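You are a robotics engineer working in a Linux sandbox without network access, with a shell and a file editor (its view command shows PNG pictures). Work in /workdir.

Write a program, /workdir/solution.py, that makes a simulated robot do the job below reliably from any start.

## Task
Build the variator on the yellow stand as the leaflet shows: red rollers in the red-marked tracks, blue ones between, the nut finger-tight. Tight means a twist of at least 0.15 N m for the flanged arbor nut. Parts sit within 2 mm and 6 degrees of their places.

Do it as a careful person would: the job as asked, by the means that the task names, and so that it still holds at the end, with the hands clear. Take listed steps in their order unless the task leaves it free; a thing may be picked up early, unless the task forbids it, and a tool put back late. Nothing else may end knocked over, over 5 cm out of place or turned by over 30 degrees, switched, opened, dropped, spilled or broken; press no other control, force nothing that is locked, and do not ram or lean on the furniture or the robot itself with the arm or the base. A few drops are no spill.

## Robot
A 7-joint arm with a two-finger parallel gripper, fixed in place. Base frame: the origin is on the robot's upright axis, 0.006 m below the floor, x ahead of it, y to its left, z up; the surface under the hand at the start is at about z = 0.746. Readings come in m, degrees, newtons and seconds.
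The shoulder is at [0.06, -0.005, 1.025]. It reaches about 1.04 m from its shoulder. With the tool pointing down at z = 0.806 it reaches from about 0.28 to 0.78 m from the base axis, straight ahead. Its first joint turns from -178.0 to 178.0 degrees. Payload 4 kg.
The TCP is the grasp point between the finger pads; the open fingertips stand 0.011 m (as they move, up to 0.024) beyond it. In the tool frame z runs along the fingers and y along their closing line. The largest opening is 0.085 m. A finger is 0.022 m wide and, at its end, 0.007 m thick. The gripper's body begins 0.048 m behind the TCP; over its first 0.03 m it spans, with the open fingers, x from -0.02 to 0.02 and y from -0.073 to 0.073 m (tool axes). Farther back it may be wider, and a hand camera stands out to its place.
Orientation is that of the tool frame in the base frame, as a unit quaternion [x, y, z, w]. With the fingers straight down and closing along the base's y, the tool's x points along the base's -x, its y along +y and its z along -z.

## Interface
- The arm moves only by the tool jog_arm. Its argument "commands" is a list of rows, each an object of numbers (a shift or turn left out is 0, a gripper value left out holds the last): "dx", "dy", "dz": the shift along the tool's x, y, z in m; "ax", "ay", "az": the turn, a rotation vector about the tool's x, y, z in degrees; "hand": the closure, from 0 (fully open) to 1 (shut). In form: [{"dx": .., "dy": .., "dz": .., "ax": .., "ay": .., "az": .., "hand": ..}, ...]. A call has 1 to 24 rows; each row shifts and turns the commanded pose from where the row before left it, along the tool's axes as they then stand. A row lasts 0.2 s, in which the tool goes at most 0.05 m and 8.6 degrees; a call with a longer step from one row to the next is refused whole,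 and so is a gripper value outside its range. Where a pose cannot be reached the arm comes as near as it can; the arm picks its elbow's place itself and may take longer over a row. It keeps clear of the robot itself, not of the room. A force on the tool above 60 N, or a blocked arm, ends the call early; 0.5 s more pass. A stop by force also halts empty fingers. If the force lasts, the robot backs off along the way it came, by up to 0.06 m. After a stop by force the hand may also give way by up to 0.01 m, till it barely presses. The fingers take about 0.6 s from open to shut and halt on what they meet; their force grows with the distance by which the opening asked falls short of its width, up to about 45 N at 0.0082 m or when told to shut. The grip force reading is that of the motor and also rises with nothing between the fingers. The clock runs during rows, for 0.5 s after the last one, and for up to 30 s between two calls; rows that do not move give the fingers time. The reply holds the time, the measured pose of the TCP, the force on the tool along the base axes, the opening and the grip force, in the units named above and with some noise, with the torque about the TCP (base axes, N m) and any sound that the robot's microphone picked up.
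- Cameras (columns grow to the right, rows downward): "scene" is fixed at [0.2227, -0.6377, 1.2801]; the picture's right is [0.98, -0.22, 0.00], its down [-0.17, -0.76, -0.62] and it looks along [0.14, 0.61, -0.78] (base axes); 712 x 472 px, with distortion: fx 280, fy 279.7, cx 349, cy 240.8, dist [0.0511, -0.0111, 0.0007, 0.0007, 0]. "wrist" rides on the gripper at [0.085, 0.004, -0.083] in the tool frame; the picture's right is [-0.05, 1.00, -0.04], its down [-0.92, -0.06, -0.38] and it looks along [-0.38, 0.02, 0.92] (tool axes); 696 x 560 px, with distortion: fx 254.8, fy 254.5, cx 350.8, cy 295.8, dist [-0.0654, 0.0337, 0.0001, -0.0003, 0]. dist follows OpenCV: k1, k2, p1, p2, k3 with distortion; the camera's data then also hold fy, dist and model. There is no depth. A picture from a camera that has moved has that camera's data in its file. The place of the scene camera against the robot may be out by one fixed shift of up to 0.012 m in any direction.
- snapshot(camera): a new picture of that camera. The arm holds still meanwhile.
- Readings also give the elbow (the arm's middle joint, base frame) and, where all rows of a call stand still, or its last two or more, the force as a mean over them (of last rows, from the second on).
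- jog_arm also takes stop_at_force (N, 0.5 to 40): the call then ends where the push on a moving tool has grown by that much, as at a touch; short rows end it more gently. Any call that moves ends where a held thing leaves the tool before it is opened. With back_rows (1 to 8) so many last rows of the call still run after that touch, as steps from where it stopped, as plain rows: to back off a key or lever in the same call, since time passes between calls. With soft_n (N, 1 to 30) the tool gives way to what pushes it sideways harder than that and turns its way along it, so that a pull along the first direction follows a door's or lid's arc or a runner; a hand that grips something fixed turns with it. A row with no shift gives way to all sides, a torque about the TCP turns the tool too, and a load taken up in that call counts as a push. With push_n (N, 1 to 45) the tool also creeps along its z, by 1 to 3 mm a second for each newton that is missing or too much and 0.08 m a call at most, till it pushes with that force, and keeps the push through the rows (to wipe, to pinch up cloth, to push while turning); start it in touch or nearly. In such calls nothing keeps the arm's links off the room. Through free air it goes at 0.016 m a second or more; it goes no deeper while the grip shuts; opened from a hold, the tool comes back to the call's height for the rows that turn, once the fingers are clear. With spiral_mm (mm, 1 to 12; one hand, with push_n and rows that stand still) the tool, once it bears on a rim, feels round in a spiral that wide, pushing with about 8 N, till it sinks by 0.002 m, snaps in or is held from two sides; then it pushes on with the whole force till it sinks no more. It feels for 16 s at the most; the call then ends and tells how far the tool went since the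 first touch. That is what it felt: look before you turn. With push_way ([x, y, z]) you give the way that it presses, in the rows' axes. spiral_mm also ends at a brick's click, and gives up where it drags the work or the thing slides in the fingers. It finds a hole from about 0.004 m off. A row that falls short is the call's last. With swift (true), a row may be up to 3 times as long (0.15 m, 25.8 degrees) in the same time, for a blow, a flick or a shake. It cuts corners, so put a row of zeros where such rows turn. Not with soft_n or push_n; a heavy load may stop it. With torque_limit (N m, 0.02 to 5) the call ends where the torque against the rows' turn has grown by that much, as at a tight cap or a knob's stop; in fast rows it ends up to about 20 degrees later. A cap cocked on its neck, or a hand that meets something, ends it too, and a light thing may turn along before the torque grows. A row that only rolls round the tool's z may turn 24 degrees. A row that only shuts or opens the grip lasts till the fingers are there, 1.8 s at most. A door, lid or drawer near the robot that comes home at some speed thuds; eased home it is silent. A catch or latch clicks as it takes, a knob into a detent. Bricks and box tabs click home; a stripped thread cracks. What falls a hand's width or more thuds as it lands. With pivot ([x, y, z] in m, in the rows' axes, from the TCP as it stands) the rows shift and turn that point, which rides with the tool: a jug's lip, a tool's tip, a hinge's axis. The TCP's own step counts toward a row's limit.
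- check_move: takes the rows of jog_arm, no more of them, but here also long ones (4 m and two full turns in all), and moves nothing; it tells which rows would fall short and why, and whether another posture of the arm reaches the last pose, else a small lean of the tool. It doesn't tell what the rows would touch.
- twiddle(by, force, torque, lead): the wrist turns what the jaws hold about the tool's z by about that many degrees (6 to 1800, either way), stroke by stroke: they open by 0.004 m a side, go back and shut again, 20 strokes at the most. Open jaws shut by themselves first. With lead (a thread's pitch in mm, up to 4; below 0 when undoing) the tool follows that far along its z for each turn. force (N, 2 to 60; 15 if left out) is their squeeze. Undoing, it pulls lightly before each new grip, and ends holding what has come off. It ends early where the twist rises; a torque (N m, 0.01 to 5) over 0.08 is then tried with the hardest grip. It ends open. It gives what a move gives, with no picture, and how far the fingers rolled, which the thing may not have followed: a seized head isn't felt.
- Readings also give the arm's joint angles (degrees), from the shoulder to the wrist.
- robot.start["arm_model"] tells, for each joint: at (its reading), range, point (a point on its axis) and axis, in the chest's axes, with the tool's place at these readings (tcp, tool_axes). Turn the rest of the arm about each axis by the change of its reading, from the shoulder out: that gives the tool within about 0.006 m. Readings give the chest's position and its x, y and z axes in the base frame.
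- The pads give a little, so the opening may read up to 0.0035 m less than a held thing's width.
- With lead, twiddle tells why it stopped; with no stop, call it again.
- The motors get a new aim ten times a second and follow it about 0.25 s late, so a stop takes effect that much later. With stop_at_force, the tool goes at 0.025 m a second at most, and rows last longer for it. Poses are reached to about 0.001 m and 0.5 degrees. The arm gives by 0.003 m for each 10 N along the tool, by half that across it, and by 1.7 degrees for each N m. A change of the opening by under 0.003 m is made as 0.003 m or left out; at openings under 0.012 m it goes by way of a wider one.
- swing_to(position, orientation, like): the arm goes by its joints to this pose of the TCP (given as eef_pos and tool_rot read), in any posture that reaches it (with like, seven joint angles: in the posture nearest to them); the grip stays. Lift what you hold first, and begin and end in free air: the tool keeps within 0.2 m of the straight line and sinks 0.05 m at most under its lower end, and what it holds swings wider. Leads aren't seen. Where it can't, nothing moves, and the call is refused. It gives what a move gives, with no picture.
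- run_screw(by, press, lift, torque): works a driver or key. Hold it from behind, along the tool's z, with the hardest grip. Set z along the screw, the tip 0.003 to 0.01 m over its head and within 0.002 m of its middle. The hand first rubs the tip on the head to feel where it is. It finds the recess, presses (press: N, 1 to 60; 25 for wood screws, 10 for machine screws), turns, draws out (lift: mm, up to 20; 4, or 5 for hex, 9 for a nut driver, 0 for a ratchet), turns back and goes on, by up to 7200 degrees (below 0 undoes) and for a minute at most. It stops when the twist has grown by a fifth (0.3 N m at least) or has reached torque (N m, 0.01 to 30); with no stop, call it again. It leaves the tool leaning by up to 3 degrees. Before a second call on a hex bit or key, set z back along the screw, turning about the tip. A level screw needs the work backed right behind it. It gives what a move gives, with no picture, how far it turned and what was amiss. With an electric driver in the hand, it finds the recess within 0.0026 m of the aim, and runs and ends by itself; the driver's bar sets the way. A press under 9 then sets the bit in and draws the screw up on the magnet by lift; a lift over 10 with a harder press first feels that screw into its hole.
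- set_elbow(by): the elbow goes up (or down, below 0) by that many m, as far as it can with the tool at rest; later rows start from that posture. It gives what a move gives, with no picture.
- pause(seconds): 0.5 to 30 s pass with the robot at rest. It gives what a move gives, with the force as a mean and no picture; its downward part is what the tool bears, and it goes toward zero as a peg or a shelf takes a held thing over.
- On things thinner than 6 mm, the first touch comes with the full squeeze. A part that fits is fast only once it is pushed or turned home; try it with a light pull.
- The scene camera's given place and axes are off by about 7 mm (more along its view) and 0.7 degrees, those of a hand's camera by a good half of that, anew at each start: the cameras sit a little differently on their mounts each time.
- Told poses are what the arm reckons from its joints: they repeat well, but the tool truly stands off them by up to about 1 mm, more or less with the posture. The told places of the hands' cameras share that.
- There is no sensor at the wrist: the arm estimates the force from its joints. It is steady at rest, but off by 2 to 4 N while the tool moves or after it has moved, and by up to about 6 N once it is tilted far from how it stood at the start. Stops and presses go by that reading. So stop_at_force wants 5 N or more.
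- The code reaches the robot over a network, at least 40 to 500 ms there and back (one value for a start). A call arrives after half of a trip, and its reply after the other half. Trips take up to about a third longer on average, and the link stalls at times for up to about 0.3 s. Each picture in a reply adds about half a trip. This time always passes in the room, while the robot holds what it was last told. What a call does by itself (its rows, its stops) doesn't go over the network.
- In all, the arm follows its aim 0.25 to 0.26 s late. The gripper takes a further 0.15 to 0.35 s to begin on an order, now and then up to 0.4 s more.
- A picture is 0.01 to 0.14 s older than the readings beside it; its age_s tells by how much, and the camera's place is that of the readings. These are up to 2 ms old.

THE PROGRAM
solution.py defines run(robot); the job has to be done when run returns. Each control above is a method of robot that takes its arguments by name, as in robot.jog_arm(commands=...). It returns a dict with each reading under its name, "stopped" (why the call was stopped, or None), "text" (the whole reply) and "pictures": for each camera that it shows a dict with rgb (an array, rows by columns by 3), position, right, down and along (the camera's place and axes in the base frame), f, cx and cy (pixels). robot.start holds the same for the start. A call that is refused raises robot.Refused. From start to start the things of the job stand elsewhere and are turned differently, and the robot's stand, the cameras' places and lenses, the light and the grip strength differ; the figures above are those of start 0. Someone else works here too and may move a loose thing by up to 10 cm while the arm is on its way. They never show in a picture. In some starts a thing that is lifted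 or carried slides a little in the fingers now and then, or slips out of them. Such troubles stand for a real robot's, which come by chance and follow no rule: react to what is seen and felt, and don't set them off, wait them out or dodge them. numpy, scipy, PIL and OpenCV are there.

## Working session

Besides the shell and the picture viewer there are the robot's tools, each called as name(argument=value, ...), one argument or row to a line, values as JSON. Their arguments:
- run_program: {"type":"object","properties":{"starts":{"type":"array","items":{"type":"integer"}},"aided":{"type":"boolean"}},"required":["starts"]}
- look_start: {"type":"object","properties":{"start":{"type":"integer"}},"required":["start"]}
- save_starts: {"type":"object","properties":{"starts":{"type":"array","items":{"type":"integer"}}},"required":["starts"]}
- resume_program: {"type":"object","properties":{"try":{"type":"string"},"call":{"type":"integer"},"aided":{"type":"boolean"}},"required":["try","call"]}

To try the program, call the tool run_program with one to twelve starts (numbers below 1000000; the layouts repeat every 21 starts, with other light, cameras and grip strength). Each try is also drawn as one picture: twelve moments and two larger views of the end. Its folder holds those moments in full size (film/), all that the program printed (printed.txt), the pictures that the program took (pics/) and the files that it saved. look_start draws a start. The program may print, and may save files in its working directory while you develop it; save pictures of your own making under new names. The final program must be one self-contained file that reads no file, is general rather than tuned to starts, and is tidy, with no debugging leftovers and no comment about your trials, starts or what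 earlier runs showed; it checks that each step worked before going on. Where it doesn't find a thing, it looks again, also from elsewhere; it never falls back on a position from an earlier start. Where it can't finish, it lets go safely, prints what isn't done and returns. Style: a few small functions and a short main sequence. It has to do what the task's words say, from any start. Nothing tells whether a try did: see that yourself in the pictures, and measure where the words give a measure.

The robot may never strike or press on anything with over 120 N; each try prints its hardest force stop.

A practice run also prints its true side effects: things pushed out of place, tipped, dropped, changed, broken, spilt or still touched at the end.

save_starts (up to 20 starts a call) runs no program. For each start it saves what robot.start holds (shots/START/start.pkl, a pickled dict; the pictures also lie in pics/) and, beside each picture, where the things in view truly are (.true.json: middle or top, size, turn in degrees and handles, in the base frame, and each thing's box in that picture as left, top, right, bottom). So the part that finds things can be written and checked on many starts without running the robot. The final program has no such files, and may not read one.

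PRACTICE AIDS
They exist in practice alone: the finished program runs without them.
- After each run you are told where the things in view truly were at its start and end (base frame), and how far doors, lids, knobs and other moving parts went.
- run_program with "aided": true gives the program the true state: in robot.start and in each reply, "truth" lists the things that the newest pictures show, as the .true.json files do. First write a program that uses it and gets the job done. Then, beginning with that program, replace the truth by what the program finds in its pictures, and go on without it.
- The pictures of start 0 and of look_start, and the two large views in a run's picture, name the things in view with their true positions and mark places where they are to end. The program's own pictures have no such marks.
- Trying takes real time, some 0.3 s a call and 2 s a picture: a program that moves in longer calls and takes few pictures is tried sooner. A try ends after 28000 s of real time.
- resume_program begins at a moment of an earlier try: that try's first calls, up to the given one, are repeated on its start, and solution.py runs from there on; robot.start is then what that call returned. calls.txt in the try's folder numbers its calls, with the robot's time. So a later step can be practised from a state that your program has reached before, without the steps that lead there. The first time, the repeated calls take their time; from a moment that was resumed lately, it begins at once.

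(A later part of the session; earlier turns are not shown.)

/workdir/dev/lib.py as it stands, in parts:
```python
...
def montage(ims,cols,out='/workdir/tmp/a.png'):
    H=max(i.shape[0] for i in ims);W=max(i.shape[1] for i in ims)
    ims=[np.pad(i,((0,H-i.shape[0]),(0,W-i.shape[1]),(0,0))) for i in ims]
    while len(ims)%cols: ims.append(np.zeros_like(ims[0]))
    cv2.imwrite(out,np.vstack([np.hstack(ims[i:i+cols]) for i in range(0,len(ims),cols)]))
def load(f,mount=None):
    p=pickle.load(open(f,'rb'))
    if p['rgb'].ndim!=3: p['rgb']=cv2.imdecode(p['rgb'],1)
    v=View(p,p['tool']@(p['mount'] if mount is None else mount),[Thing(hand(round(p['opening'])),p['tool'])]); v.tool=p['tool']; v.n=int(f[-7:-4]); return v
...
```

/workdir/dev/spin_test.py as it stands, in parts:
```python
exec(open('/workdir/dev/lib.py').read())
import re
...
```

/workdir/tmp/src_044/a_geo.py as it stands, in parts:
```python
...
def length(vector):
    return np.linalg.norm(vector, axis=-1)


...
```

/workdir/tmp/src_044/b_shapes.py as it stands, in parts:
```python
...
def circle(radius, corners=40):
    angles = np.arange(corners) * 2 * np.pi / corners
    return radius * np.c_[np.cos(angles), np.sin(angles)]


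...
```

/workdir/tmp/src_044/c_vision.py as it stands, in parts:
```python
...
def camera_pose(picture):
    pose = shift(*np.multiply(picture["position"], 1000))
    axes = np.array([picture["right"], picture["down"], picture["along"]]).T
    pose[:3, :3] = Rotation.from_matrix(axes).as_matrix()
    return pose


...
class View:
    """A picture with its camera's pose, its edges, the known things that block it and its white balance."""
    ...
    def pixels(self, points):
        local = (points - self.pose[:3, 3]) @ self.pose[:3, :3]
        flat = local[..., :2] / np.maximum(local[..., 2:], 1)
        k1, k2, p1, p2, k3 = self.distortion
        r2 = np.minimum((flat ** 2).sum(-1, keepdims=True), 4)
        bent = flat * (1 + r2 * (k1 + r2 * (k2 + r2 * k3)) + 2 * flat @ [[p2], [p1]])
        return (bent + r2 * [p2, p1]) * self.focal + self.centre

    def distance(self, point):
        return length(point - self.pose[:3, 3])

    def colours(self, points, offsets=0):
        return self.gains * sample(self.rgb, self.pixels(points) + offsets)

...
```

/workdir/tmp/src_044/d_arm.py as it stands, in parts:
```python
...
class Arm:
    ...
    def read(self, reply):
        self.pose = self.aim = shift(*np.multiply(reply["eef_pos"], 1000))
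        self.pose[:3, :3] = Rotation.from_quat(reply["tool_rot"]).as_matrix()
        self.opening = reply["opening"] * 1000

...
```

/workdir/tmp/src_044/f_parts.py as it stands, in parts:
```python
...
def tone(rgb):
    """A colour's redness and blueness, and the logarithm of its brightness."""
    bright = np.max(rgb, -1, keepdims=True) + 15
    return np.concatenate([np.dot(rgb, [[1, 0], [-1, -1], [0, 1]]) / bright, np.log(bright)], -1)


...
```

```bash
cd /workdir && cat > dev/check_final.py <<'E'
exec(open('/workdir/dev/lib.py').read())
import json,os
ims=[]
for spec in sys.argv[1:]:
    d,x,y,z=spec.split(','); c=np.array([x,y,z],float); d='runs/'+d; V=[]
    for f in sorted(glob.glob(d+'/pics/*wrist.json'),key=lambda f:int(os.path.basename(f).split('_')[0])):
        p=json.load(open(f)); pos=np.array(p['position'])*1000
        if length((pos-c)[:2])>110 or pos[2]-c[2]>260: continue
        p['rgb']=cv2.imread(f[:-4]+'png')[:,:,::-1]; v=View(p,camera_pose(p)); v.n=os.path.basename(f).split('_')[0]
        t=tone(v.colours(c+np.c_[circle(27,72),np.full(72,3)]))
        V.append(((t[:,1]>0.2).sum(),v.n,v.rgb,v.pixels(c),v.distance(c),v.focal[0]))
    for s,n,rgb,px,dist,f in (max(V,key=lambda a:a[0]),V[-3]):
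        k=380/(2*68*f/dist); M=np.array([[k,0,190-px[0]*k],[0,k,190-px[1]*k]])
        im=cv2.warpAffine(rgb,M,(380,380),flags=cv2.INTER_CUBIC)[:,:,::-1].copy(); cv2.putText(im,d[5:]+' '+n,(3,14),0,.5,(0,0,255),1); ims.append(im)
montage(ims[::2]+ims[1::2],len(ims)//2)
E
python3 dev/check_final.py 044_start137,545,-387,807 044_start138,452,-547,813 044_start139,455,-493,808 044_start140,373,-518,801 044_start141,481,-87,812; for s in 137 138 139 140 141; do echo $s $(awk '{printf "%s", substr($4,1,2)=="sn"?"P":substr($4,1,1)}' runs/044_start$s/calls.txt | sed -E 's/jsjjPjjPjjjjjsPjPjjjjPjjPjP/ ok /g'); done
```

```text
137 PPPsPsPsPsPsPsPsPsPsPsPsPsPsjjPjjPjjjjjsPjPjjjjjjPjjPjPjsjjPjjPjjjjjsPjPjjjjjPjjPjPjsjjPjjPjjjjjsPjPjjjjjPjjPjPjsjjPjjPjjjjjsPjPjjjjjPjjPjPjsjjPjjPjjjjjsPjPjjjjjPjjPjPjsjjPjjPjjjjjsPjPjjjjjPjjPjPjsjjPjjPjjjjjsPjPjjjjjPjjPjPjsjjPjjPjjjjjsPjPjjjjjPjjPjPjsjjPjjPjjjjjsPjPjjjjjPjjPjPjsjjPjjPjjjjjsPjPjjjjjPjjPjPjsjjPjjPjjjjjsPjPjjjjjPjjPjPjsjjPjjPjjjjjsPjPjjjjjPjjPjPjsjjPjjPjjjjjsPjPjjjjjPjjPjPjsjjPjjPjjjjjsPjPjjjjjPjjPjP ok ok ok jsjjtjjtjjtjjtjPjjPjPj
138 PPPsPsPsPsPsPsPsPsPsPsPsPsPsjjPjjPjjjjjsPjPjjjjjjjPjjPjPjsjjPjjPjjjjjsPjPjjjjjPjjPjPjsjjPjjPjjjjjsPjPjjjjjPjjPjPjsjjPjjPjjjjjsPjPjjjjjPjjPjPjsjjPjjPjjjjjsPjPjjjjjPjjPjPjsjjPjjPjjjjjsPjPjjjjjPjjPjPjsjjPjjPjjjjjsPjPjjjjjPjjPjPjsjjPjjPjjjjjsPjPjjjjjPjjPjPjsjjPjjPjsjjPjjPjjjjjsPjPjjjjjPjjPjPjsjjPjjPjjjjjsPjPjjjjjPjjPjPjsjjPjjPjjjjjsPjPjjjjjPjjPjPjsjjPjjPjjjjjsPjPjjjjjPjjPjPjsjjPjjPjjjjjsPjPjjjjjPjjPjPjsjjPjjPjjjjjsjjjjjjsjjPjjPjjjjjsPjPjjjjjPjjPjP ok ok ok jsjjtjjtjjtjPjjPjPj
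139 PPPsPsPsPsPsPsPsPsPsPsPsPsPsjjPjjPjjjjjsPjPjjjjjjPjjPjPjsjjPjjPjjjjjsPjPjjjjjPjjPjPjsjjPjjPjjjjjsPjPjjjjjPjjPjPjsjjPjjPjjjjjsPjPjjjjjPjjPjPjsjjPjjPjjjjjsPjPjjjjjPjjPjPjsjjPjjPjjjjjsPjPjjjjjPjjPjPjsjjPjjPjjjjjsPjPjjjjjPjjPjPjsjjPjjPjjjjjsPjPjjjjjPjjPjPjsjjPjjPjjjjjsPjPjjjjjPjjPjPjsjjPjjPjjjjjsPjPjjjjjPjjPjPjsjjPjjPjjjjjsPjPjjjjjPjjPjPjsjjPjjPjjsPsPsPsjjPjjPjjjjjsPjPjjjjjPjjPjPjsjjPjjPjjjjjsPjPjjjjjPjjPjPjsjjPjjPjjjjjsPjPjjjjjPjjPjP ok ok ok jsjjtjjtjjtjPjjPjPj
140 PPPsPsPsPsPsPsPsPsPsPsPsPsPsjjPjjPjjjjjsPjPjjjjjjjsPsPsPjsPsPsPsPsPsPsPsPsPsPsPsjjPjjPjjjjjsPjPjjjjjPjjPjPjsjjPjjPjjjjjsPjPjjjjjPjjPjPjsjjPjjPjjjjjsPjPjjjjjPjjPjPjsjjPjjPjjjjjsPjPjjjjjPjjPjPjsjjPjjPjjjjjsPjPjjjjjPjjPjPjsjjPjjPjjjjjsPjPjjjjjPjjPjPjsjjPjjPjjjjjsPjPjjjjjPjjPjPjsjjPjjPjjjjjsPjPjjjjjPjjPjPjsjjPjjPjjjjjsPjPjjjjjPjjPjPjsjjPjjPjjjjjsPjPjjjjjPjjPjPjsjjPjjPjjjjjsPjPjjjjjPjjPjPjsjjPjjPjjjjjsPjPjjjjjPjjPjPjsjjPjjPjjjjjsPjPjjjjjPjjPjP ok ok ok jsjjtjjtjjtjjtjjtjjtjPjjPjPj
141 PPPsPsPsPsPsPsPsPsPsPsPsPsPsjjPjjPjjjjjsPjPjjjjjjPjjPjPjsjjPjjPjjjjjsPjPjjjjjPjjPjPjsjjPjjPjjjjjsPjPjjjjjPjjPjPjsjjPjjPjjjjjsPjPjjjjjPjjPjPjsjjPjjPjjjjjsPjPjjjjjPjjPjPjsjjPjjPjjjjjsPjPjjjjjPjjPjPjsjjPjjPjjjjjsPjPjjjjjPjjPjPjsjjPjjPjjjjjsPjPjjjjjjjPjjPjPjsjjPjjPjjjjjsPjPjjjjjPjjPjPjsjjPjjPjjjjjsPjPjjjjjPjjPjPjsjjPjjPjjjjjsPjPjjjjjPjjPjPjsjjPjjPjjjjjsPjPjjjjjPjjPjPjsjjPjjPjjjjjsPjPjjjjjPjjPjPjsjjPjjPjjjjjsPjPjjjjjPjjPjP ok ok ok jsjjtjjtjjtjPjjPjPj
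```

View /workdir/tmp/a.png

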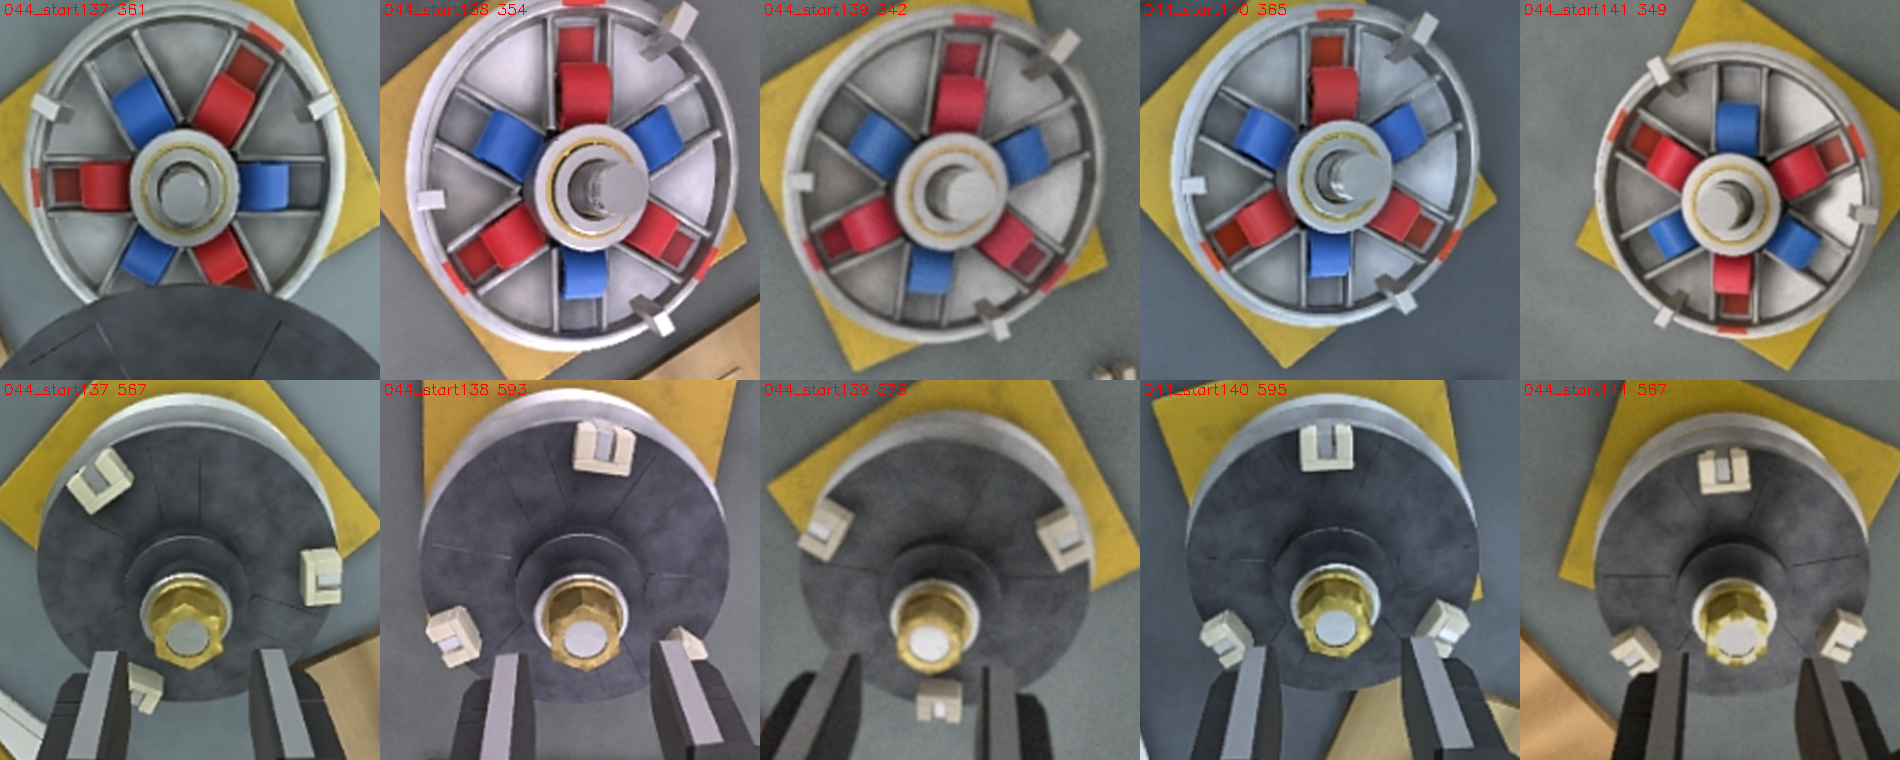

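```bash
cd /workdir && for s in 137 138 139 140 141; do echo $s $(awk '{if($4=="twiddle")printf "%.0f ", $2-t; t=$2}' runs/044_start$s/calls.txt); done; sed -n 42,56p runs/044_start140/calls.txt | tr '\n' ';'; echo; for f in runs/03[3-9]*/log.txt runs/04*/log.txt; do echo $(echo $f | cut -d/ -f2) $(grep "TEXT twiddle" $f | sed -E "s/.*rolled: ([0-9]+)\.0', 'strokes: [0-9]+'/\1/; s/, 'stopped: / /; s/'?\]//" | sed -E 's/it turns too hard, or the strokes slip, at about/HARD/; s/the twist rose to the torque[^;]*/OK/' | cut -c1-50 | tr '\n' '|'); done
```

```text
137 62 71 72 67
138 62 71 52
139 61 71 63
140 61 71 60 69 69 49
141 62 71 84
42 116.9 s jog_arm;43 117.2 s snapshot;44 118.8 s jog_arm;45 123.9 s jog_arm;46 124.9 s jog_arm;47 126.9 s jog_arm;48 127.8 s jog_arm;49 129.2 s jog_arm;50 131.0 s jog_arm;51 133.9 s swing_to;52 134.1 s snapshot;53 136.8 s swing_to;54 137.1 s snapshot;55 139.7 s swing_to;56 140.0 s snapshot;
033_start100 930|900|579 the twist at the wrist rose to the torque aske|
033_start96 860|900|502 the twist at the wrist rose to the torque aske|
033_start97 870|900|629 the twist at the wrist rose to the torque aske|
033_start98 890|910|720|328|127 the twist at the wrist rose to the torque aske|
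033_start99 910|900|810 the twist at the wrist rose to the torque aske|
034_start98 890|910|578 the twist at the wrist rose to the torque aske|
035_start101 940|900|682 the twist at the wrist rose to the torque aske|
035_start102 920|900|758 the twist at the wrist rose to the torque aske|
035_start103 890|900|143 the twist at the wrist rose to the torque aske|
035_start121
035_start86 880|910|733 the twist at the wrist rose to the torque aske|
036_start110 920|900|604 the twist at the wrist rose to the torque aske|
036_start113 890|900|784 the twist at the wrist rose to the torque aske|
036_start115 930|900|372 the twist at the wrist rose to the torque aske|
036_start116 880|900|47 the twist at the wrist rose to the torque asked|
036_start142 930|900|192 the twist at the wrist rose to the torque aske|
037_start106 910|900|476 the twist at the wrist rose to the torque aske|
037_start109 900|900|900|255 the twist at the wrist rose to the torque aske|
037_start111 880|900|31 the twist at the wrist rose to the torque asked|
037_start112 930|900|321 the twist at the wrist rose to the torque aske|
037_start114 870|910|578 the twist at the wrist rose to the torque aske|
038_start105 910|900|192 the twist at the wrist rose to the torque aske|
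038_start108 900|900|191 the twist at the wrist rose to the torque aske|
038_start117 860|900|501 the twist at the wrist rose to the torque aske|
038_start118 920|900|720|225 the twist at the wrist rose to the torque aske|
038_start130
039_start119 890|900|604 the twist at the wrist rose to the torque aske|
039_start120 920|900|800 the twist at the wrist rose to the torque aske|
039_start122 940|900|681 the twist at the wrist rose to the torque aske|
039_start124 890|900|143 the twist at the wrist rose to the torque aske|
039_start151 900|900|245 the twist at the wrist rose to the torque aske|
040_start123 920|900|900|499 HARD 0.37 N m|232 the twist at the wrist rose to the torque aske|
040_start127 910|900|469 the twist at the wrist rose to the torque aske|
040_start128 890|900|733 the twist at the wrist rose to the torque aske|
040_start131 910|900|605 the twist at the wrist rose to the torque aske|
040_start132
040_start133 930|900|373 the twist at the wrist rose to the torque aske|
041_start132 880|900|32 the twist at the wrist rose to the torque asked|
042_start132
043_start126 910|900|181 the twist at the wrist rose to the torque aske|
043_start129 890|910|31 the twist at the wrist rose to the torque asked|
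043_start134 900|900|900|193 the twist at the wrist rose to the torque aske|
043_start135 880|900|578 the twist at the wrist rose to the torque aske|
043_start20 950|900|681 the twist at the wrist rose to the torque aske|
```

run_program(
  starts=[172,154,149,163,145],
  aided=false,
)

```text
start 172: the program ran to its end; ended at 1118 s after 587 calls; force stops 0; side effects: none; picture: runs/045_start172/film.png
truly, at the start (base frame, m): finned drive face middle [0.733, -0.237, 0.757], turned 68.0 degrees; brass shim middle [0.196, -0.505, 0.752], turned -135.0 degrees; long sliding boss middle [0.498, -0.245, 0.762], turned 149.0 degrees; movable drive face middle [0.55, -0.362, 0.762], turned 151.0 degrees; red weight roller middle [0.19, -0.652, 0.751], turned 144.0 degrees; blue weight roller middle [0.261, -0.602, 0.751], turned 161.0 degrees; red weight roller middle [0.211, -0.612, 0.751], turned -114.0 degrees; blue weight roller middle [0.279, -0.666, 0.751], turned 133.0 degrees; red weight roller middle [0.232, -0.681, 0.751], turned 52.0 degrees; blue weight roller middle [0.291, -0.623, 0.751], turned -68.0 degrees; notched ramp plate middle [0.579, -0.108, 0.758], turned -129.0 degrees; slide guide middle [0.251, -0.76, 0.74], turned 173.0 degrees; slide guide middle [0.111, -0.554, 0.749], turned -23.0 degrees; slide guide middle [0.124, -0.567, 0.749], turned -143.0 degrees; short spacer collar middle [0.361, -0.586, 0.739], turned -34.0 degrees; arbor washer middle [0.096, -0.597, 0.752], turned 51.0 degrees
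truly, at the end (base frame, m): finned drive face middle [0.36, -0.452, 0.77], turned 34.0 degrees; movable drive face middle [0.36, -0.453, 0.805], turned 100.0 degrees; notched ramp plate middle [0.36, -0.452, 0.821], turned -141.0 degrees; slide guide middle [0.325, -0.481, 0.82], turned -140.0 degrees; slide guide middle [0.402, -0.468, 0.82], turned -21.0 degrees; slide guide middle [0.353, -0.409, 0.82], turned 100.0 degrees; short spacer collar middle [0.36, -0.452, 0.833], turned -29.0 degrees; arbor washer middle [0.36, -0.452, 0.84], turned 78.0 degrees; flanged arbor nut middle [0.36, -0.452, 0.847], turned -80.0 degrees; variator arbor middle [0.36, -0.452, 0.793], turned -131.0 degrees; pulley board middle [0.576, -0.198, 0.748], turned -139.0 degrees; roller board middle [0.2, -0.62, 0.744], turned -138.0 degrees; variator leaflet middle [0.545, -0.664, 0.866], turned -137.0 degrees
The variator is built and its nut is tight.

start 154: the program ran to its end; ended at 1209 s after 572 calls; force stops 0; side effects: none; picture: runs/045_start154/film.png
truly, at the start (base frame, m): finned drive face middle [0.676, -0.282, 0.769], turned -111.0 degrees; brass shim middle [0.166, -0.579, 0.766], turned -125.0 degrees; long sliding boss middle [0.417, -0.363, 0.775], turned -44.0 degrees; movable drive face middle [0.532, -0.399, 0.775], turned 133.0 degrees; red weight roller middle [0.191, -0.757, 0.765], turned 75.0 degrees; blue weight roller middle [0.233, -0.663, 0.765], turned 46.0 degrees; red weight roller middle [0.17, -0.699, 0.765], turned -88.0 degrees; blue weight roller middle [0.285, -0.692, 0.765], turned -123.0 degrees; red weight roller middle [0.191, -0.672, 0.765], turned -27.0 degrees; blue weight roller middle [0.25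, -0.706, 0.765], turned -31.0 degrees; notched ramp plate middle [0.5, -0.226, 0.772], turned -164.0 degrees; slide guide middle [0.149, -0.65, 0.764], turned -29.0 degrees; slide guide middle [0.22, -0.567, 0.755], turned 137.0 degrees; slide guide middle [0.192, -0.859, 0.755], turned 152.0 degrees; short spacer collar middle [0.244, -0.615, 0.763], turned 92.0 degrees; arbor washer middle [0.076, -0.671, 0.766], turned -122.0 degrees
truly, at the end (base frame, m): finned drive face middle [0.346, -0.545, 0.784], turned 175.0 degrees; movable drive face middle [0.346, -0.545, 0.817], turned 78.0 degrees; notched ramp plate middle [0.346, -0.545, 0.831], turned -163.0 degrees; slide guide middle [0.377, -0.573, 0.83], turned -42.0 degrees; slide guide middle [0.355, -0.504, 0.83], turned 77.0 degrees; slide guide middle [0.306, -0.558, 0.83], turned -162.0 degrees; short spacer collar middle [0.346, -0.545, 0.842], turned 98.0 degrees; arbor washer middle [0.346, -0.545, 0.849], turned -100.0 degrees; flanged arbor nut middle [0.346, -0.545, 0.856], turned 2.0 degrees; variator arbor middle [0.346, -0.545, 0.805], turned -154.0 degrees; pulley board middle [0.519, -0.311, 0.762], turned -126.0 degrees; roller board middle [0.175, -0.687, 0.759], turned -134.0 degrees; variator leaflet middle [0.515, -0.805, 0.881], turned -127.0 degrees
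The variator is built and its nut is tight.

start 149: the program ran to its end; ended at 1028 s after 519 calls; force stops 0; side effects: none; picture: runs/045_start149/film.png
truly, at the start (base frame, m): finned drive face middle [0.788, -0.136, 0.755], turned -102.0 degrees; brass shim middle [0.174, -0.446, 0.759], turned 29.0 degrees; long sliding boss middle [0.445, -0.222, 0.769], turned -133.0 degrees; movable drive face middle [0.539, -0.302, 0.769], turned -45.0 degrees; red weight roller middle [0.304, -0.563, 0.758], turned -133.0 degrees; blue weight roller middle [0.233, -0.639, 0.758], turned -140.0 degrees; red weight roller middle [0.244, -0.604, 0.758], turned -167.0 degrees; blue weight roller middle [0.214, -0.707, 0.758], turned -73.0 degrees; red weight roller middle [0.234, -0.487, 0.758], turned 174.0 degrees; blue weight roller middle [0.16, -0.555, 0.758], turned 23.0 degrees; notched ramp plate middle [0.568, -0.141, 0.766], turned -156.0 degrees; slide guide middle [0.255, -0.552, 0.756], turned 171.0 degrees; slide guide middle [0.188, -0.576, 0.756], turned 117.0 degrees; slide guide middle [0.291, -0.519, 0.756], turned -53.0 degrees; short spacer collar middle [0.103, -0.484, 0.755], turned 101.0 degrees; arbor washer middle [0.079, -0.546, 0.759], turned -134.0 degrees
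truly, at the end (base frame, m): finned drive face middle [0.408, -0.471, 0.778], turned -143.0 degrees; movable drive face middle [0.408, -0.47, 0.813], turned -12.0 degrees; notched ramp plate middle [0.408, -0.47, 0.829], turned -132.0 degrees; slide guide middle [0.378, -0.504, 0.828], turned -132.0 degrees; slide guide middle [0.394, -0.427, 0.828], turned 108.0 degrees; slide guide middle [0.452, -0.48, 0.828], turned -12.0 degrees; short spacer collar middle [0.408, -0.471, 0.841], turned 136.0 degrees; arbor washer middle [0.408, -0.471, 0.848], turned -97.0 degrees; flanged arbor nut middle [0.408, -0.471, 0.855], turned 28.0 degrees; variator arbor middle [0.408, -0.471, 0.801], turned -132.0 degrees; pulley board middle [0.586, -0.235, 0.755], turned -127.0 degrees; roller board middle [0.186, -0.561, 0.751], turned -133.0 degrees; variator leaflet middle [0.612, -0.586, 0.873], turned -139.0 degrees
The variator is built and its nut is tight.

start 163: the program ran to its end; ended at 1532 s after 782 calls; force stops 0; side effects: none; picture: runs/045_start163/film.png
truly, at the start (base frame, m): finned drive face middle [0.789, -0.234, 0.762], turned 62.0 degrees; long sliding boss middle [0.553, -0.105, 0.768], turned -38.0 degrees; movable drive face middle [0.609, -0.229, 0.768], turned 104.0 degrees; red weight roller middle [0.31, -0.54, 0.758], turned -113.0 degrees; blue weight roller middle [0.385, -0.584, 0.758], turned 144.0 degrees; blue weight roller middle [0.302, -0.503, 0.758], turned -98.0 degrees; notched ramp plate middle [0.688, -0.069, 0.765], turned 54.0 degrees; slide guide middle [0.324, -0.392, 0.748], turned 31.0 degrees; slide guide middle [0.403, -0.501, 0.757], turned 133.0 degrees; slide guide middle [0.379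, -0.462, 0.757], turned -31.0 degrees; short spacer collar middle [0.237, -0.466, 0.756], turned 7.0 degrees; pulley board middle [0.651, -0.149, 0.755], turned -163.0 degrees; variator arbor middle [0.535, -0.405, 0.799], turned -132.0 degrees
truly, at the end (base frame, m): finned drive face middle [0.535, -0.405, 0.777], turned 53.0 degrees; movable drive face middle [0.535, -0.405, 0.81], turned 72.0 degrees; notched ramp plate middle [0.535, -0.405, 0.825], turned 72.0 degrees; slide guide middle [0.549, -0.364, 0.824], turned 72.0 degrees; slide guide middle [0.493, -0.414, 0.824], turned -168.0 degrees; slide guide middle [0.564, -0.437, 0.824], turned -48.0 degrees; arbor washer middle [0.535, -0.405, 0.843], turned -113.0 degrees; flanged arbor nut middle [0.535, -0.405, 0.85], turned 132.0 degrees; variator arbor middle [0.535, -0.405, 0.799], turned -132.0 degrees; roller board middle [0.3, -0.524, 0.752], turned -128.0 degrees; variator leaflet middle [0.672, -0.536, 0.874], turned -136.0 degrees; pulley board middle [0.651, -0.149, 0.755], turned -163.0 degrees
The variator is built and its nut is tight.

start 145: the program ran to its end; ended at 1456 s after 565 calls; force stops 0; side effects: none; picture: runs/045_start145/film.png
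truly, at the start (base frame, m): finned drive face middle [0.704, -0.12, 0.767], turned 75.0 degrees; brass shim middle [0.211, -0.411, 0.763], turned 43.0 degrees; long sliding boss middle [0.413, -0.126, 0.772], turned -21.0 degrees; movable drive face middle [0.533, -0.212, 0.772], turned 12.0 degrees; red weight roller middle [0.348, -0.509, 0.762], turned 113.0 degrees; blue weight roller middle [0.294, -0.512, 0.762], turned -13.0 degrees; red weight roller middle [0.226, -0.567, 0.762], turned -124.0 degrees; blue weight roller middle [0.241, -0.517, 0.762], turned 127.0 degrees; red weight roller middle [0.285, -0.599, 0.762], turned -72.0 degrees; blue weight roller middle [0.29, -0.557, 0.762], turned 61.0 degrees; notched ramp plate middle [0.55, -0.024, 0.769], turned 145.0 degrees; slide guide middle [0.259, -0.469, 0.76], turned 70.0 degrees; slide guide middle [0.258, -0.703, 0.751], turned 44.0 degrees; slide guide middle [0.321, -0.47, 0.76], turned 122.0 degrees; short spacer collar middle [0.136, -0.427, 0.756], turned -162.0 degrees; arbor washer middle [0.114, -0.509, 0.763], turned -124.0 degrees
truly, at the end (base frame, m): finned drive face middle [0.408, -0.394, 0.781], turned 36.0 degrees; movable drive face middle [0.408, -0.393, 0.817], turned -30.0 degrees; notched ramp plate middle [0.408, -0.394, 0.832], turned 89.0 degrees; slide guide middle [0.408, -0.348, 0.831], turned 90.0 degrees; slide guide middle [0.369, -0.416, 0.831], turned -150.0 degrees; slide guide middle [0.446, -0.416, 0.831], turned -30.0 degrees; short spacer collar middle [0.408, -0.393, 0.844], turned 175.0 degrees; arbor washer middle [0.408, -0.394, 0.851], turned -103.0 degrees; flanged arbor nut middle [0.408, -0.394, 0.859], turned 112.0 degrees; variator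 arbor middle [0.408, -0.394, 0.804], turned -138.0 degrees; pulley board middle [0.545, -0.116, 0.758], turned -142.0 degrees; variator leaflet middle [0.592, -0.531, 0.876], turned -125.0 degrees; roller board middle [0.22, -0.527, 0.755], turned -135.0 degrees
The variator is built and its nut is tight.
```

```bash
cd /workdir; python3 dev/check_final.py 045_start172,360,-453,805 045_start154,346,-545,817 045_start149,408,-470,813 045_start163,535,-405,810 045_start145,408,-393,817; for s in 172 154 149 163 145; do echo $s $(awk '{printf "%s", substr($4,1,2)=="sn"?"P":substr($4,1,1)}' runs/045_start$s/calls.txt | sed -E 's/j?sjjPjjPjjjjjsPjPj{4,7}PjjPjP/ ok /g'); echo $s $(awk '{if($4=="twiddle")printf "%.0f ", $2-t; t=$2}' runs/045_start$s/calls.txt); done
```

```text
172 PPPsPsPsPsPsPsPsPsPsPsPsPsPsjjPjjPjjjjjsPjPjjjjjjjjjPjjPjPjsjjPjjPjjjjjjsPsPsP ok ok ok ok jsjjPjjP ok ok ok ok ok ok jsjjPjjPjjjjjsjjjjj ok ok jsjjPjjPjjjjjsjjjjj ok ok ok ok jsjjtjjtjjtjPjjPjPj
172 62 71 48
154 PPPsPsPsPsPsPsPsPsPsPsPsPsP ok ok ok ok ok ok jsjjPjjPjjsPsPsPsjjPjjPjjjjjsjjjjj ok ok ok ok ok ok ok jsjjPjjPjjjjjsjjjjj ok ok ok ok jsjjtjjtjjtjPjjPjPj
154 62 71 49
149 PPPsPsPsPsPsPsPsPsPsPsPsPsP ok ok ok ok ok ok ok ok ok ok ok ok ok ok ok ok ok jsjjtjjtjjtjPjjPjPj
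149 62 71 74
163 PPPsPsPsPsPsPsPsPsPsPsPsPsPsjjPjjPjjjjjsjjjjj ok ok jsjjPjjPjjjjjsPjPjjjjjjjjjjjPjjPjP ok ok jjsPsPsPjsPsPsPsPsPsPsPsPsPsPsP ok ok ok jsjjPjjPjjjjjsjsPsPsP ok jsjjPjjPjjjjjsjsPsPsPjsPsPsPsPsPsPsPsPsPsPsPjsPsPsPjsPsPsPsPsPsPsPsPsPsPsPsjjPjjPjjjsjjPjjPjjjjjsjjjjjjsjjPjjPjjjjjsPjPjjjjjjjjjjjjjjjjjjjjjjjjjPjjPjP ok ok ok ok jsjjPjjPjjjjjsPjPjjjjjjjjjjjjjjjjjjjjjjjjjjjjjjjjjjsjjjjj ok ok jsjjPjjPjjjjjsPjPjjjjjjjjjjPjjPjPjsjjtjjtjjtjPjjPjPj
163 61 71 37
145 PPPsPsPsPsPsPsPsPsPsPsPsPsP ok ok ok jsjjPjjPjjjjjjsPsPsP ok ok ok ok ok ok ok ok ok ok ok ok ok ok jsjjtjjtjjtjjtjjtjjtjjsjjtjjtjjtjjtjjtjPjjPjPj
145 62 70 49 32 38 69 2 62 74 70 50
```

View /workdir/tmp/a.png

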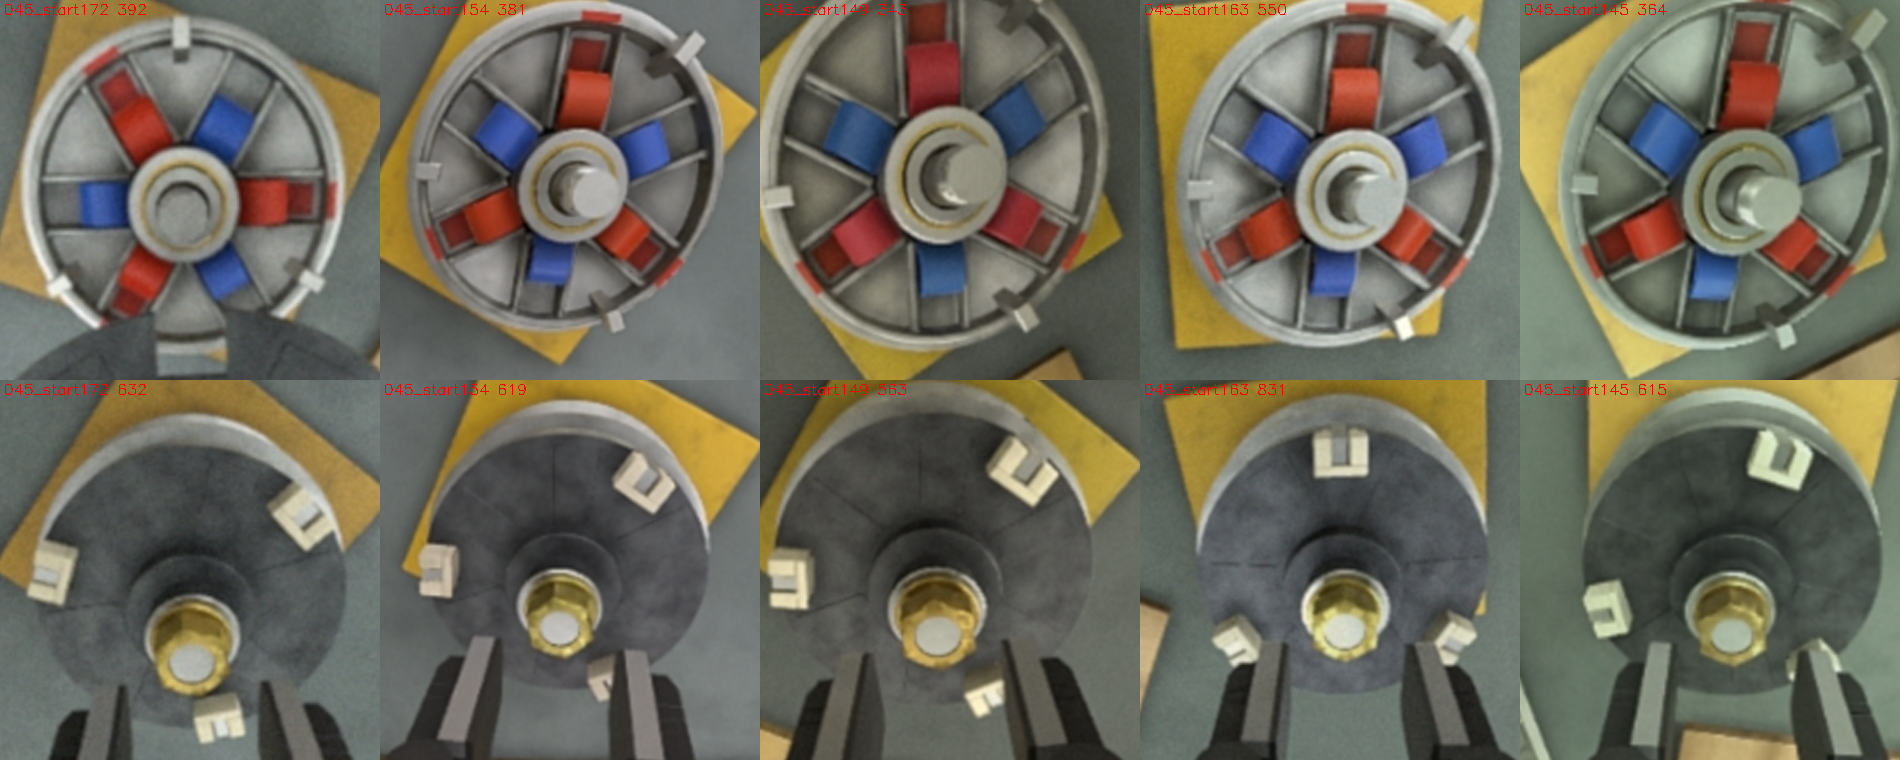

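```bash
cd /workdir && grep twiddle runs/045_start145/calls.txt | tr '\n' ';'; cmp solution.py tmp/final_044.py && cat > solution.py <<'E'
def show(tag, r):
    print(tag, r["eef_pos"], "F", r["contact_force"], "M", r["moment"], "w", r["opening"], r["finger_force"], "q7", r["joint angles"][6], r.get("fingers rolled"), r.get("strokes"), r["stopped"], [l for l in r["text"].split("\n") if "heard" in l])
def run(robot):
    show("start", robot.start)
    for i in range(4):
        show("open", robot.jog_arm(commands=[{"hand": 1 - 30 / 85}]))
        show("twiddle", robot.twiddle(by=1800, force=15, torque=0.4, lead=1.25))
        robot.snapshot(camera="wrist")
    show("shut", robot.jog_arm(commands=[{"hand": 1}]))
    for i in range(14):
        show("turn", robot.jog_arm(commands=[{"az": 1}] * 3, torque_limit=0.3))
    show("open", robot.jog_arm(commands=[{"hand": 1 - 30 / 85}]))
    robot.jog_arm(commands=[{"dz": -0.03}])
E
grep twiddle runs/045_start145/calls.txt | sed -n 3p
```

```text
524 902.4 s twiddle;527 974.5 s twiddle;530 1025.0 s twiddle;533 1059.1 s twiddle;536 1098.9 s twiddle;539 1169.8 s twiddle;545 1186.3 s twiddle;548 1250.7 s twiddle;551 1326.8 s twiddle;554 1398.2 s twiddle;557 1450.0 s twiddle;530 1025.0 s twiddle
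```

resume_program(
  try="045_start145",
  call=530,
  aided=true,
)

```text
start 145: the program ran to its end; ended at 1259 s after 29 calls; force stops 0; side effects: the hand isn't clear of va nut; picture: runs/046_start145/film.png
truly, at the start (base frame, m): finned drive face middle [0.704, -0.12, 0.767], turned 75.0 degrees; brass shim middle [0.211, -0.411, 0.763], turned 43.0 degrees; long sliding boss middle [0.413, -0.126, 0.772], turned -21.0 degrees; movable drive face middle [0.533, -0.212, 0.772], turned 12.0 degrees; red weight roller middle [0.348, -0.509, 0.762], turned 113.0 degrees; blue weight roller middle [0.294, -0.512, 0.762], turned -13.0 degrees; red weight roller middle [0.226, -0.567, 0.762], turned -124.0 degrees; blue weight roller middle [0.241, -0.517, 0.762], turned 127.0 degrees; red weight roller middle [0.285, -0.599, 0.762], turned -72.0 degrees; blue weight roller middle [0.29, -0.557, 0.762], turned 61.0 degrees; notched ramp plate middle [0.55, -0.024, 0.769], turned 145.0 degrees; slide guide middle [0.259, -0.469, 0.76], turned 70.0 degrees; slide guide middle [0.258, -0.703, 0.751], turned 44.0 degrees; slide guide middle [0.321, -0.47, 0.76], turned 122.0 degrees; short spacer collar middle [0.136, -0.427, 0.756], turned -162.0 degrees; arbor washer middle [0.114, -0.509, 0.763], turned -124.0 degrees
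truly, at the end (base frame, m): finned drive face middle [0.408, -0.394, 0.781], turned 37.0 degrees; movable drive face middle [0.408, -0.393, 0.817], turned -28.0 degrees; notched ramp plate middle [0.407, -0.394, 0.832], turned 91.0 degrees; slide guide middle [0.407, -0.348, 0.831], turned 92.0 degrees; slide guide middle [0.369, -0.417, 0.831], turned -149.0 degrees; slide guide middle [0.446, -0.415, 0.831], turned -29.0 degrees; short spacer collar middle [0.407, -0.393, 0.844], turned 177.0 degrees; arbor washer middle [0.408, -0.394, 0.851], turned -100.0 degrees; flanged arbor nut middle [0.408, -0.394, 0.859], turned 114.0 degrees; variator arbor middle [0.408, -0.394, 0.804], turned -138.0 degrees; variator leaflet middle [0.592, -0.531, 0.876], turned -125.0 degrees; roller board middle [0.22, -0.527, 0.755], turned -135.0 degrees; pulley board middle [0.545, -0.116, 0.758], turned -142.0 degrees
w 0.0299 0.0 q7 -167.4 None None None []
twiddle [0.408, -0.3933, 0.8839] F [-0.9, -0.3, -0.7] M [-0.04, 0.02, -0.27] w 0.032 0.0 q7 -65.3 204.0 4 it turns too hard, or the strokes slip, at about 0.36 N m []
open [0.4081, -0.3933, 0.8838] F [-0.8, -0.3, -0.5] M [-0.04, 0.03, -0.25] w 0.0292 0.1 q7 -65.3 None None None []
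twiddle [0.4083, -0.3935, 0.8848] F [-0.3, 0.4, -0.2] M [-0.06, 0.14, -0.22] w 0.0324 0.0 q7 -167.8 840.0 6 None []
open [0.4083, -0.3935, 0.8848] F [-0.4, 0.3, -0.1] M [-0.05, 0.13, -0.22] w 0.0297 0.0 q7 -167.8 None None None []
twiddle [0.4078, -0.3933, 0.8861] F [-0.3, 0.1, 1.3] M [0.01, 0.09, 0.02] w 0.0308 0.1 q7 -166.6 720.0 5 None []
shut [0.4079, -0.3933, 0.8862] F [-0.5, -0.1, 1.2] M [0.01, 0.05, 0.13] w 0.0196 20.8 q7 -166.5 None None None []
turn [0.4079, -0.3934, 0.8862] F [-0.6, -0.1, 1.5] M [-0.02, 0.0, 0.26] w 0.02 20.9 q7 -168.6 None None None []
turn [0.4079, -0.3934, 0.8861] F [-1.0, 0.0, 1.3] M [0.05, -0.04, 0.21] w 0.0205 21.1 q7 -171.3 None None None []
turn [0.4079, -0.3935, 0.8861] F [-0.8, -0.3, 0.7] M [-0.05, 0.04, 0.19] w 0.0207 20.6 q7 -173.9 None None None []
turn [0.4079, -0.3936, 0.8861] F [-0.8, -0.2, 0.6] M [0.01, 0.07, 0.14] w 0.0212 20.5 q7 -175.0 None None None []
turn [0.4079, -0.3937, 0.8862] F [-0.6, 0.1, 0.5] M [0.03, -0.08, 0.02] w 0.0212 20.9 q7 -174.9 None None None []
turn [0.4079, -0.3936, 0.8862] F [-0.9, -0.7, 0.6] M [0.15, -0.1, 0.09] w 0.0216 20.9 q7 -174.9 None None None []
turn [0.4078, -0.3936, 0.8863] F [-1.9, -0.1, 0.5] M [0.28, -0.28, -0.07] w 0.0216 20.8 q7 -174.8 None None None []
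turn [0.4079, -0.3937, 0.8863] F [-2.1, 0.4, -0.4] M [0.14, -0.19, 0.09] w 0.0221 20.6 q7 -175.3 None None None []
turn [0.4079, -0.3936, 0.8864] F [-1.9, 0.6, 2.0] M [0.11, 0.02, -0.01] w 0.0221 21.3 q7 -175.2 None None None []
turn [0.4079, -0.3934, 0.8865] F [0.9, -5.1, 0.1] M [0.01, -0.09, -0.1] w 0.0221 20.2 q7 -175.1 None None None []
turn [0.4075, -0.3928, 0.8865] F [8.8, -8.2, 0.6] M [0.01, -0.24, -0.16] w 0.0221 21.0 q7 -175.7 None None None []
turn [0.4062, -0.3913, 0.8872] F [11.5, -6.8, 1.2] M [-0.18, -0.38, -0.22] w 0.0221 20.7 q7 -175.2 None None None []
turn [0.404, -0.3892, 0.8891] F [15.2, -5.6, 4.3] M [0.05, -0.24, -0.18] w 0.0216 20.8 q7 -175.4 None None None []
turn [0.4028, -0.3877, 0.8893] F [17.0, -4.1, 4.1] M [-0.04, -0.27, -0.15] w 0.0216 20.9 q7 -175.4 None None None []
open [0.4052, -0.3901, 0.8894] F [-1.2, 1.5, 0.1] M [-0.16, 0.0, -0.26] w 0.0299 0.0 q7 -175.8 None None None []
```

```bash
cd /workdir && cp solution.py tmp/probe.py && cp tmp/final_044.py solution.py; ls runs | tail -2
```

```text
045_start172
046_start145
```

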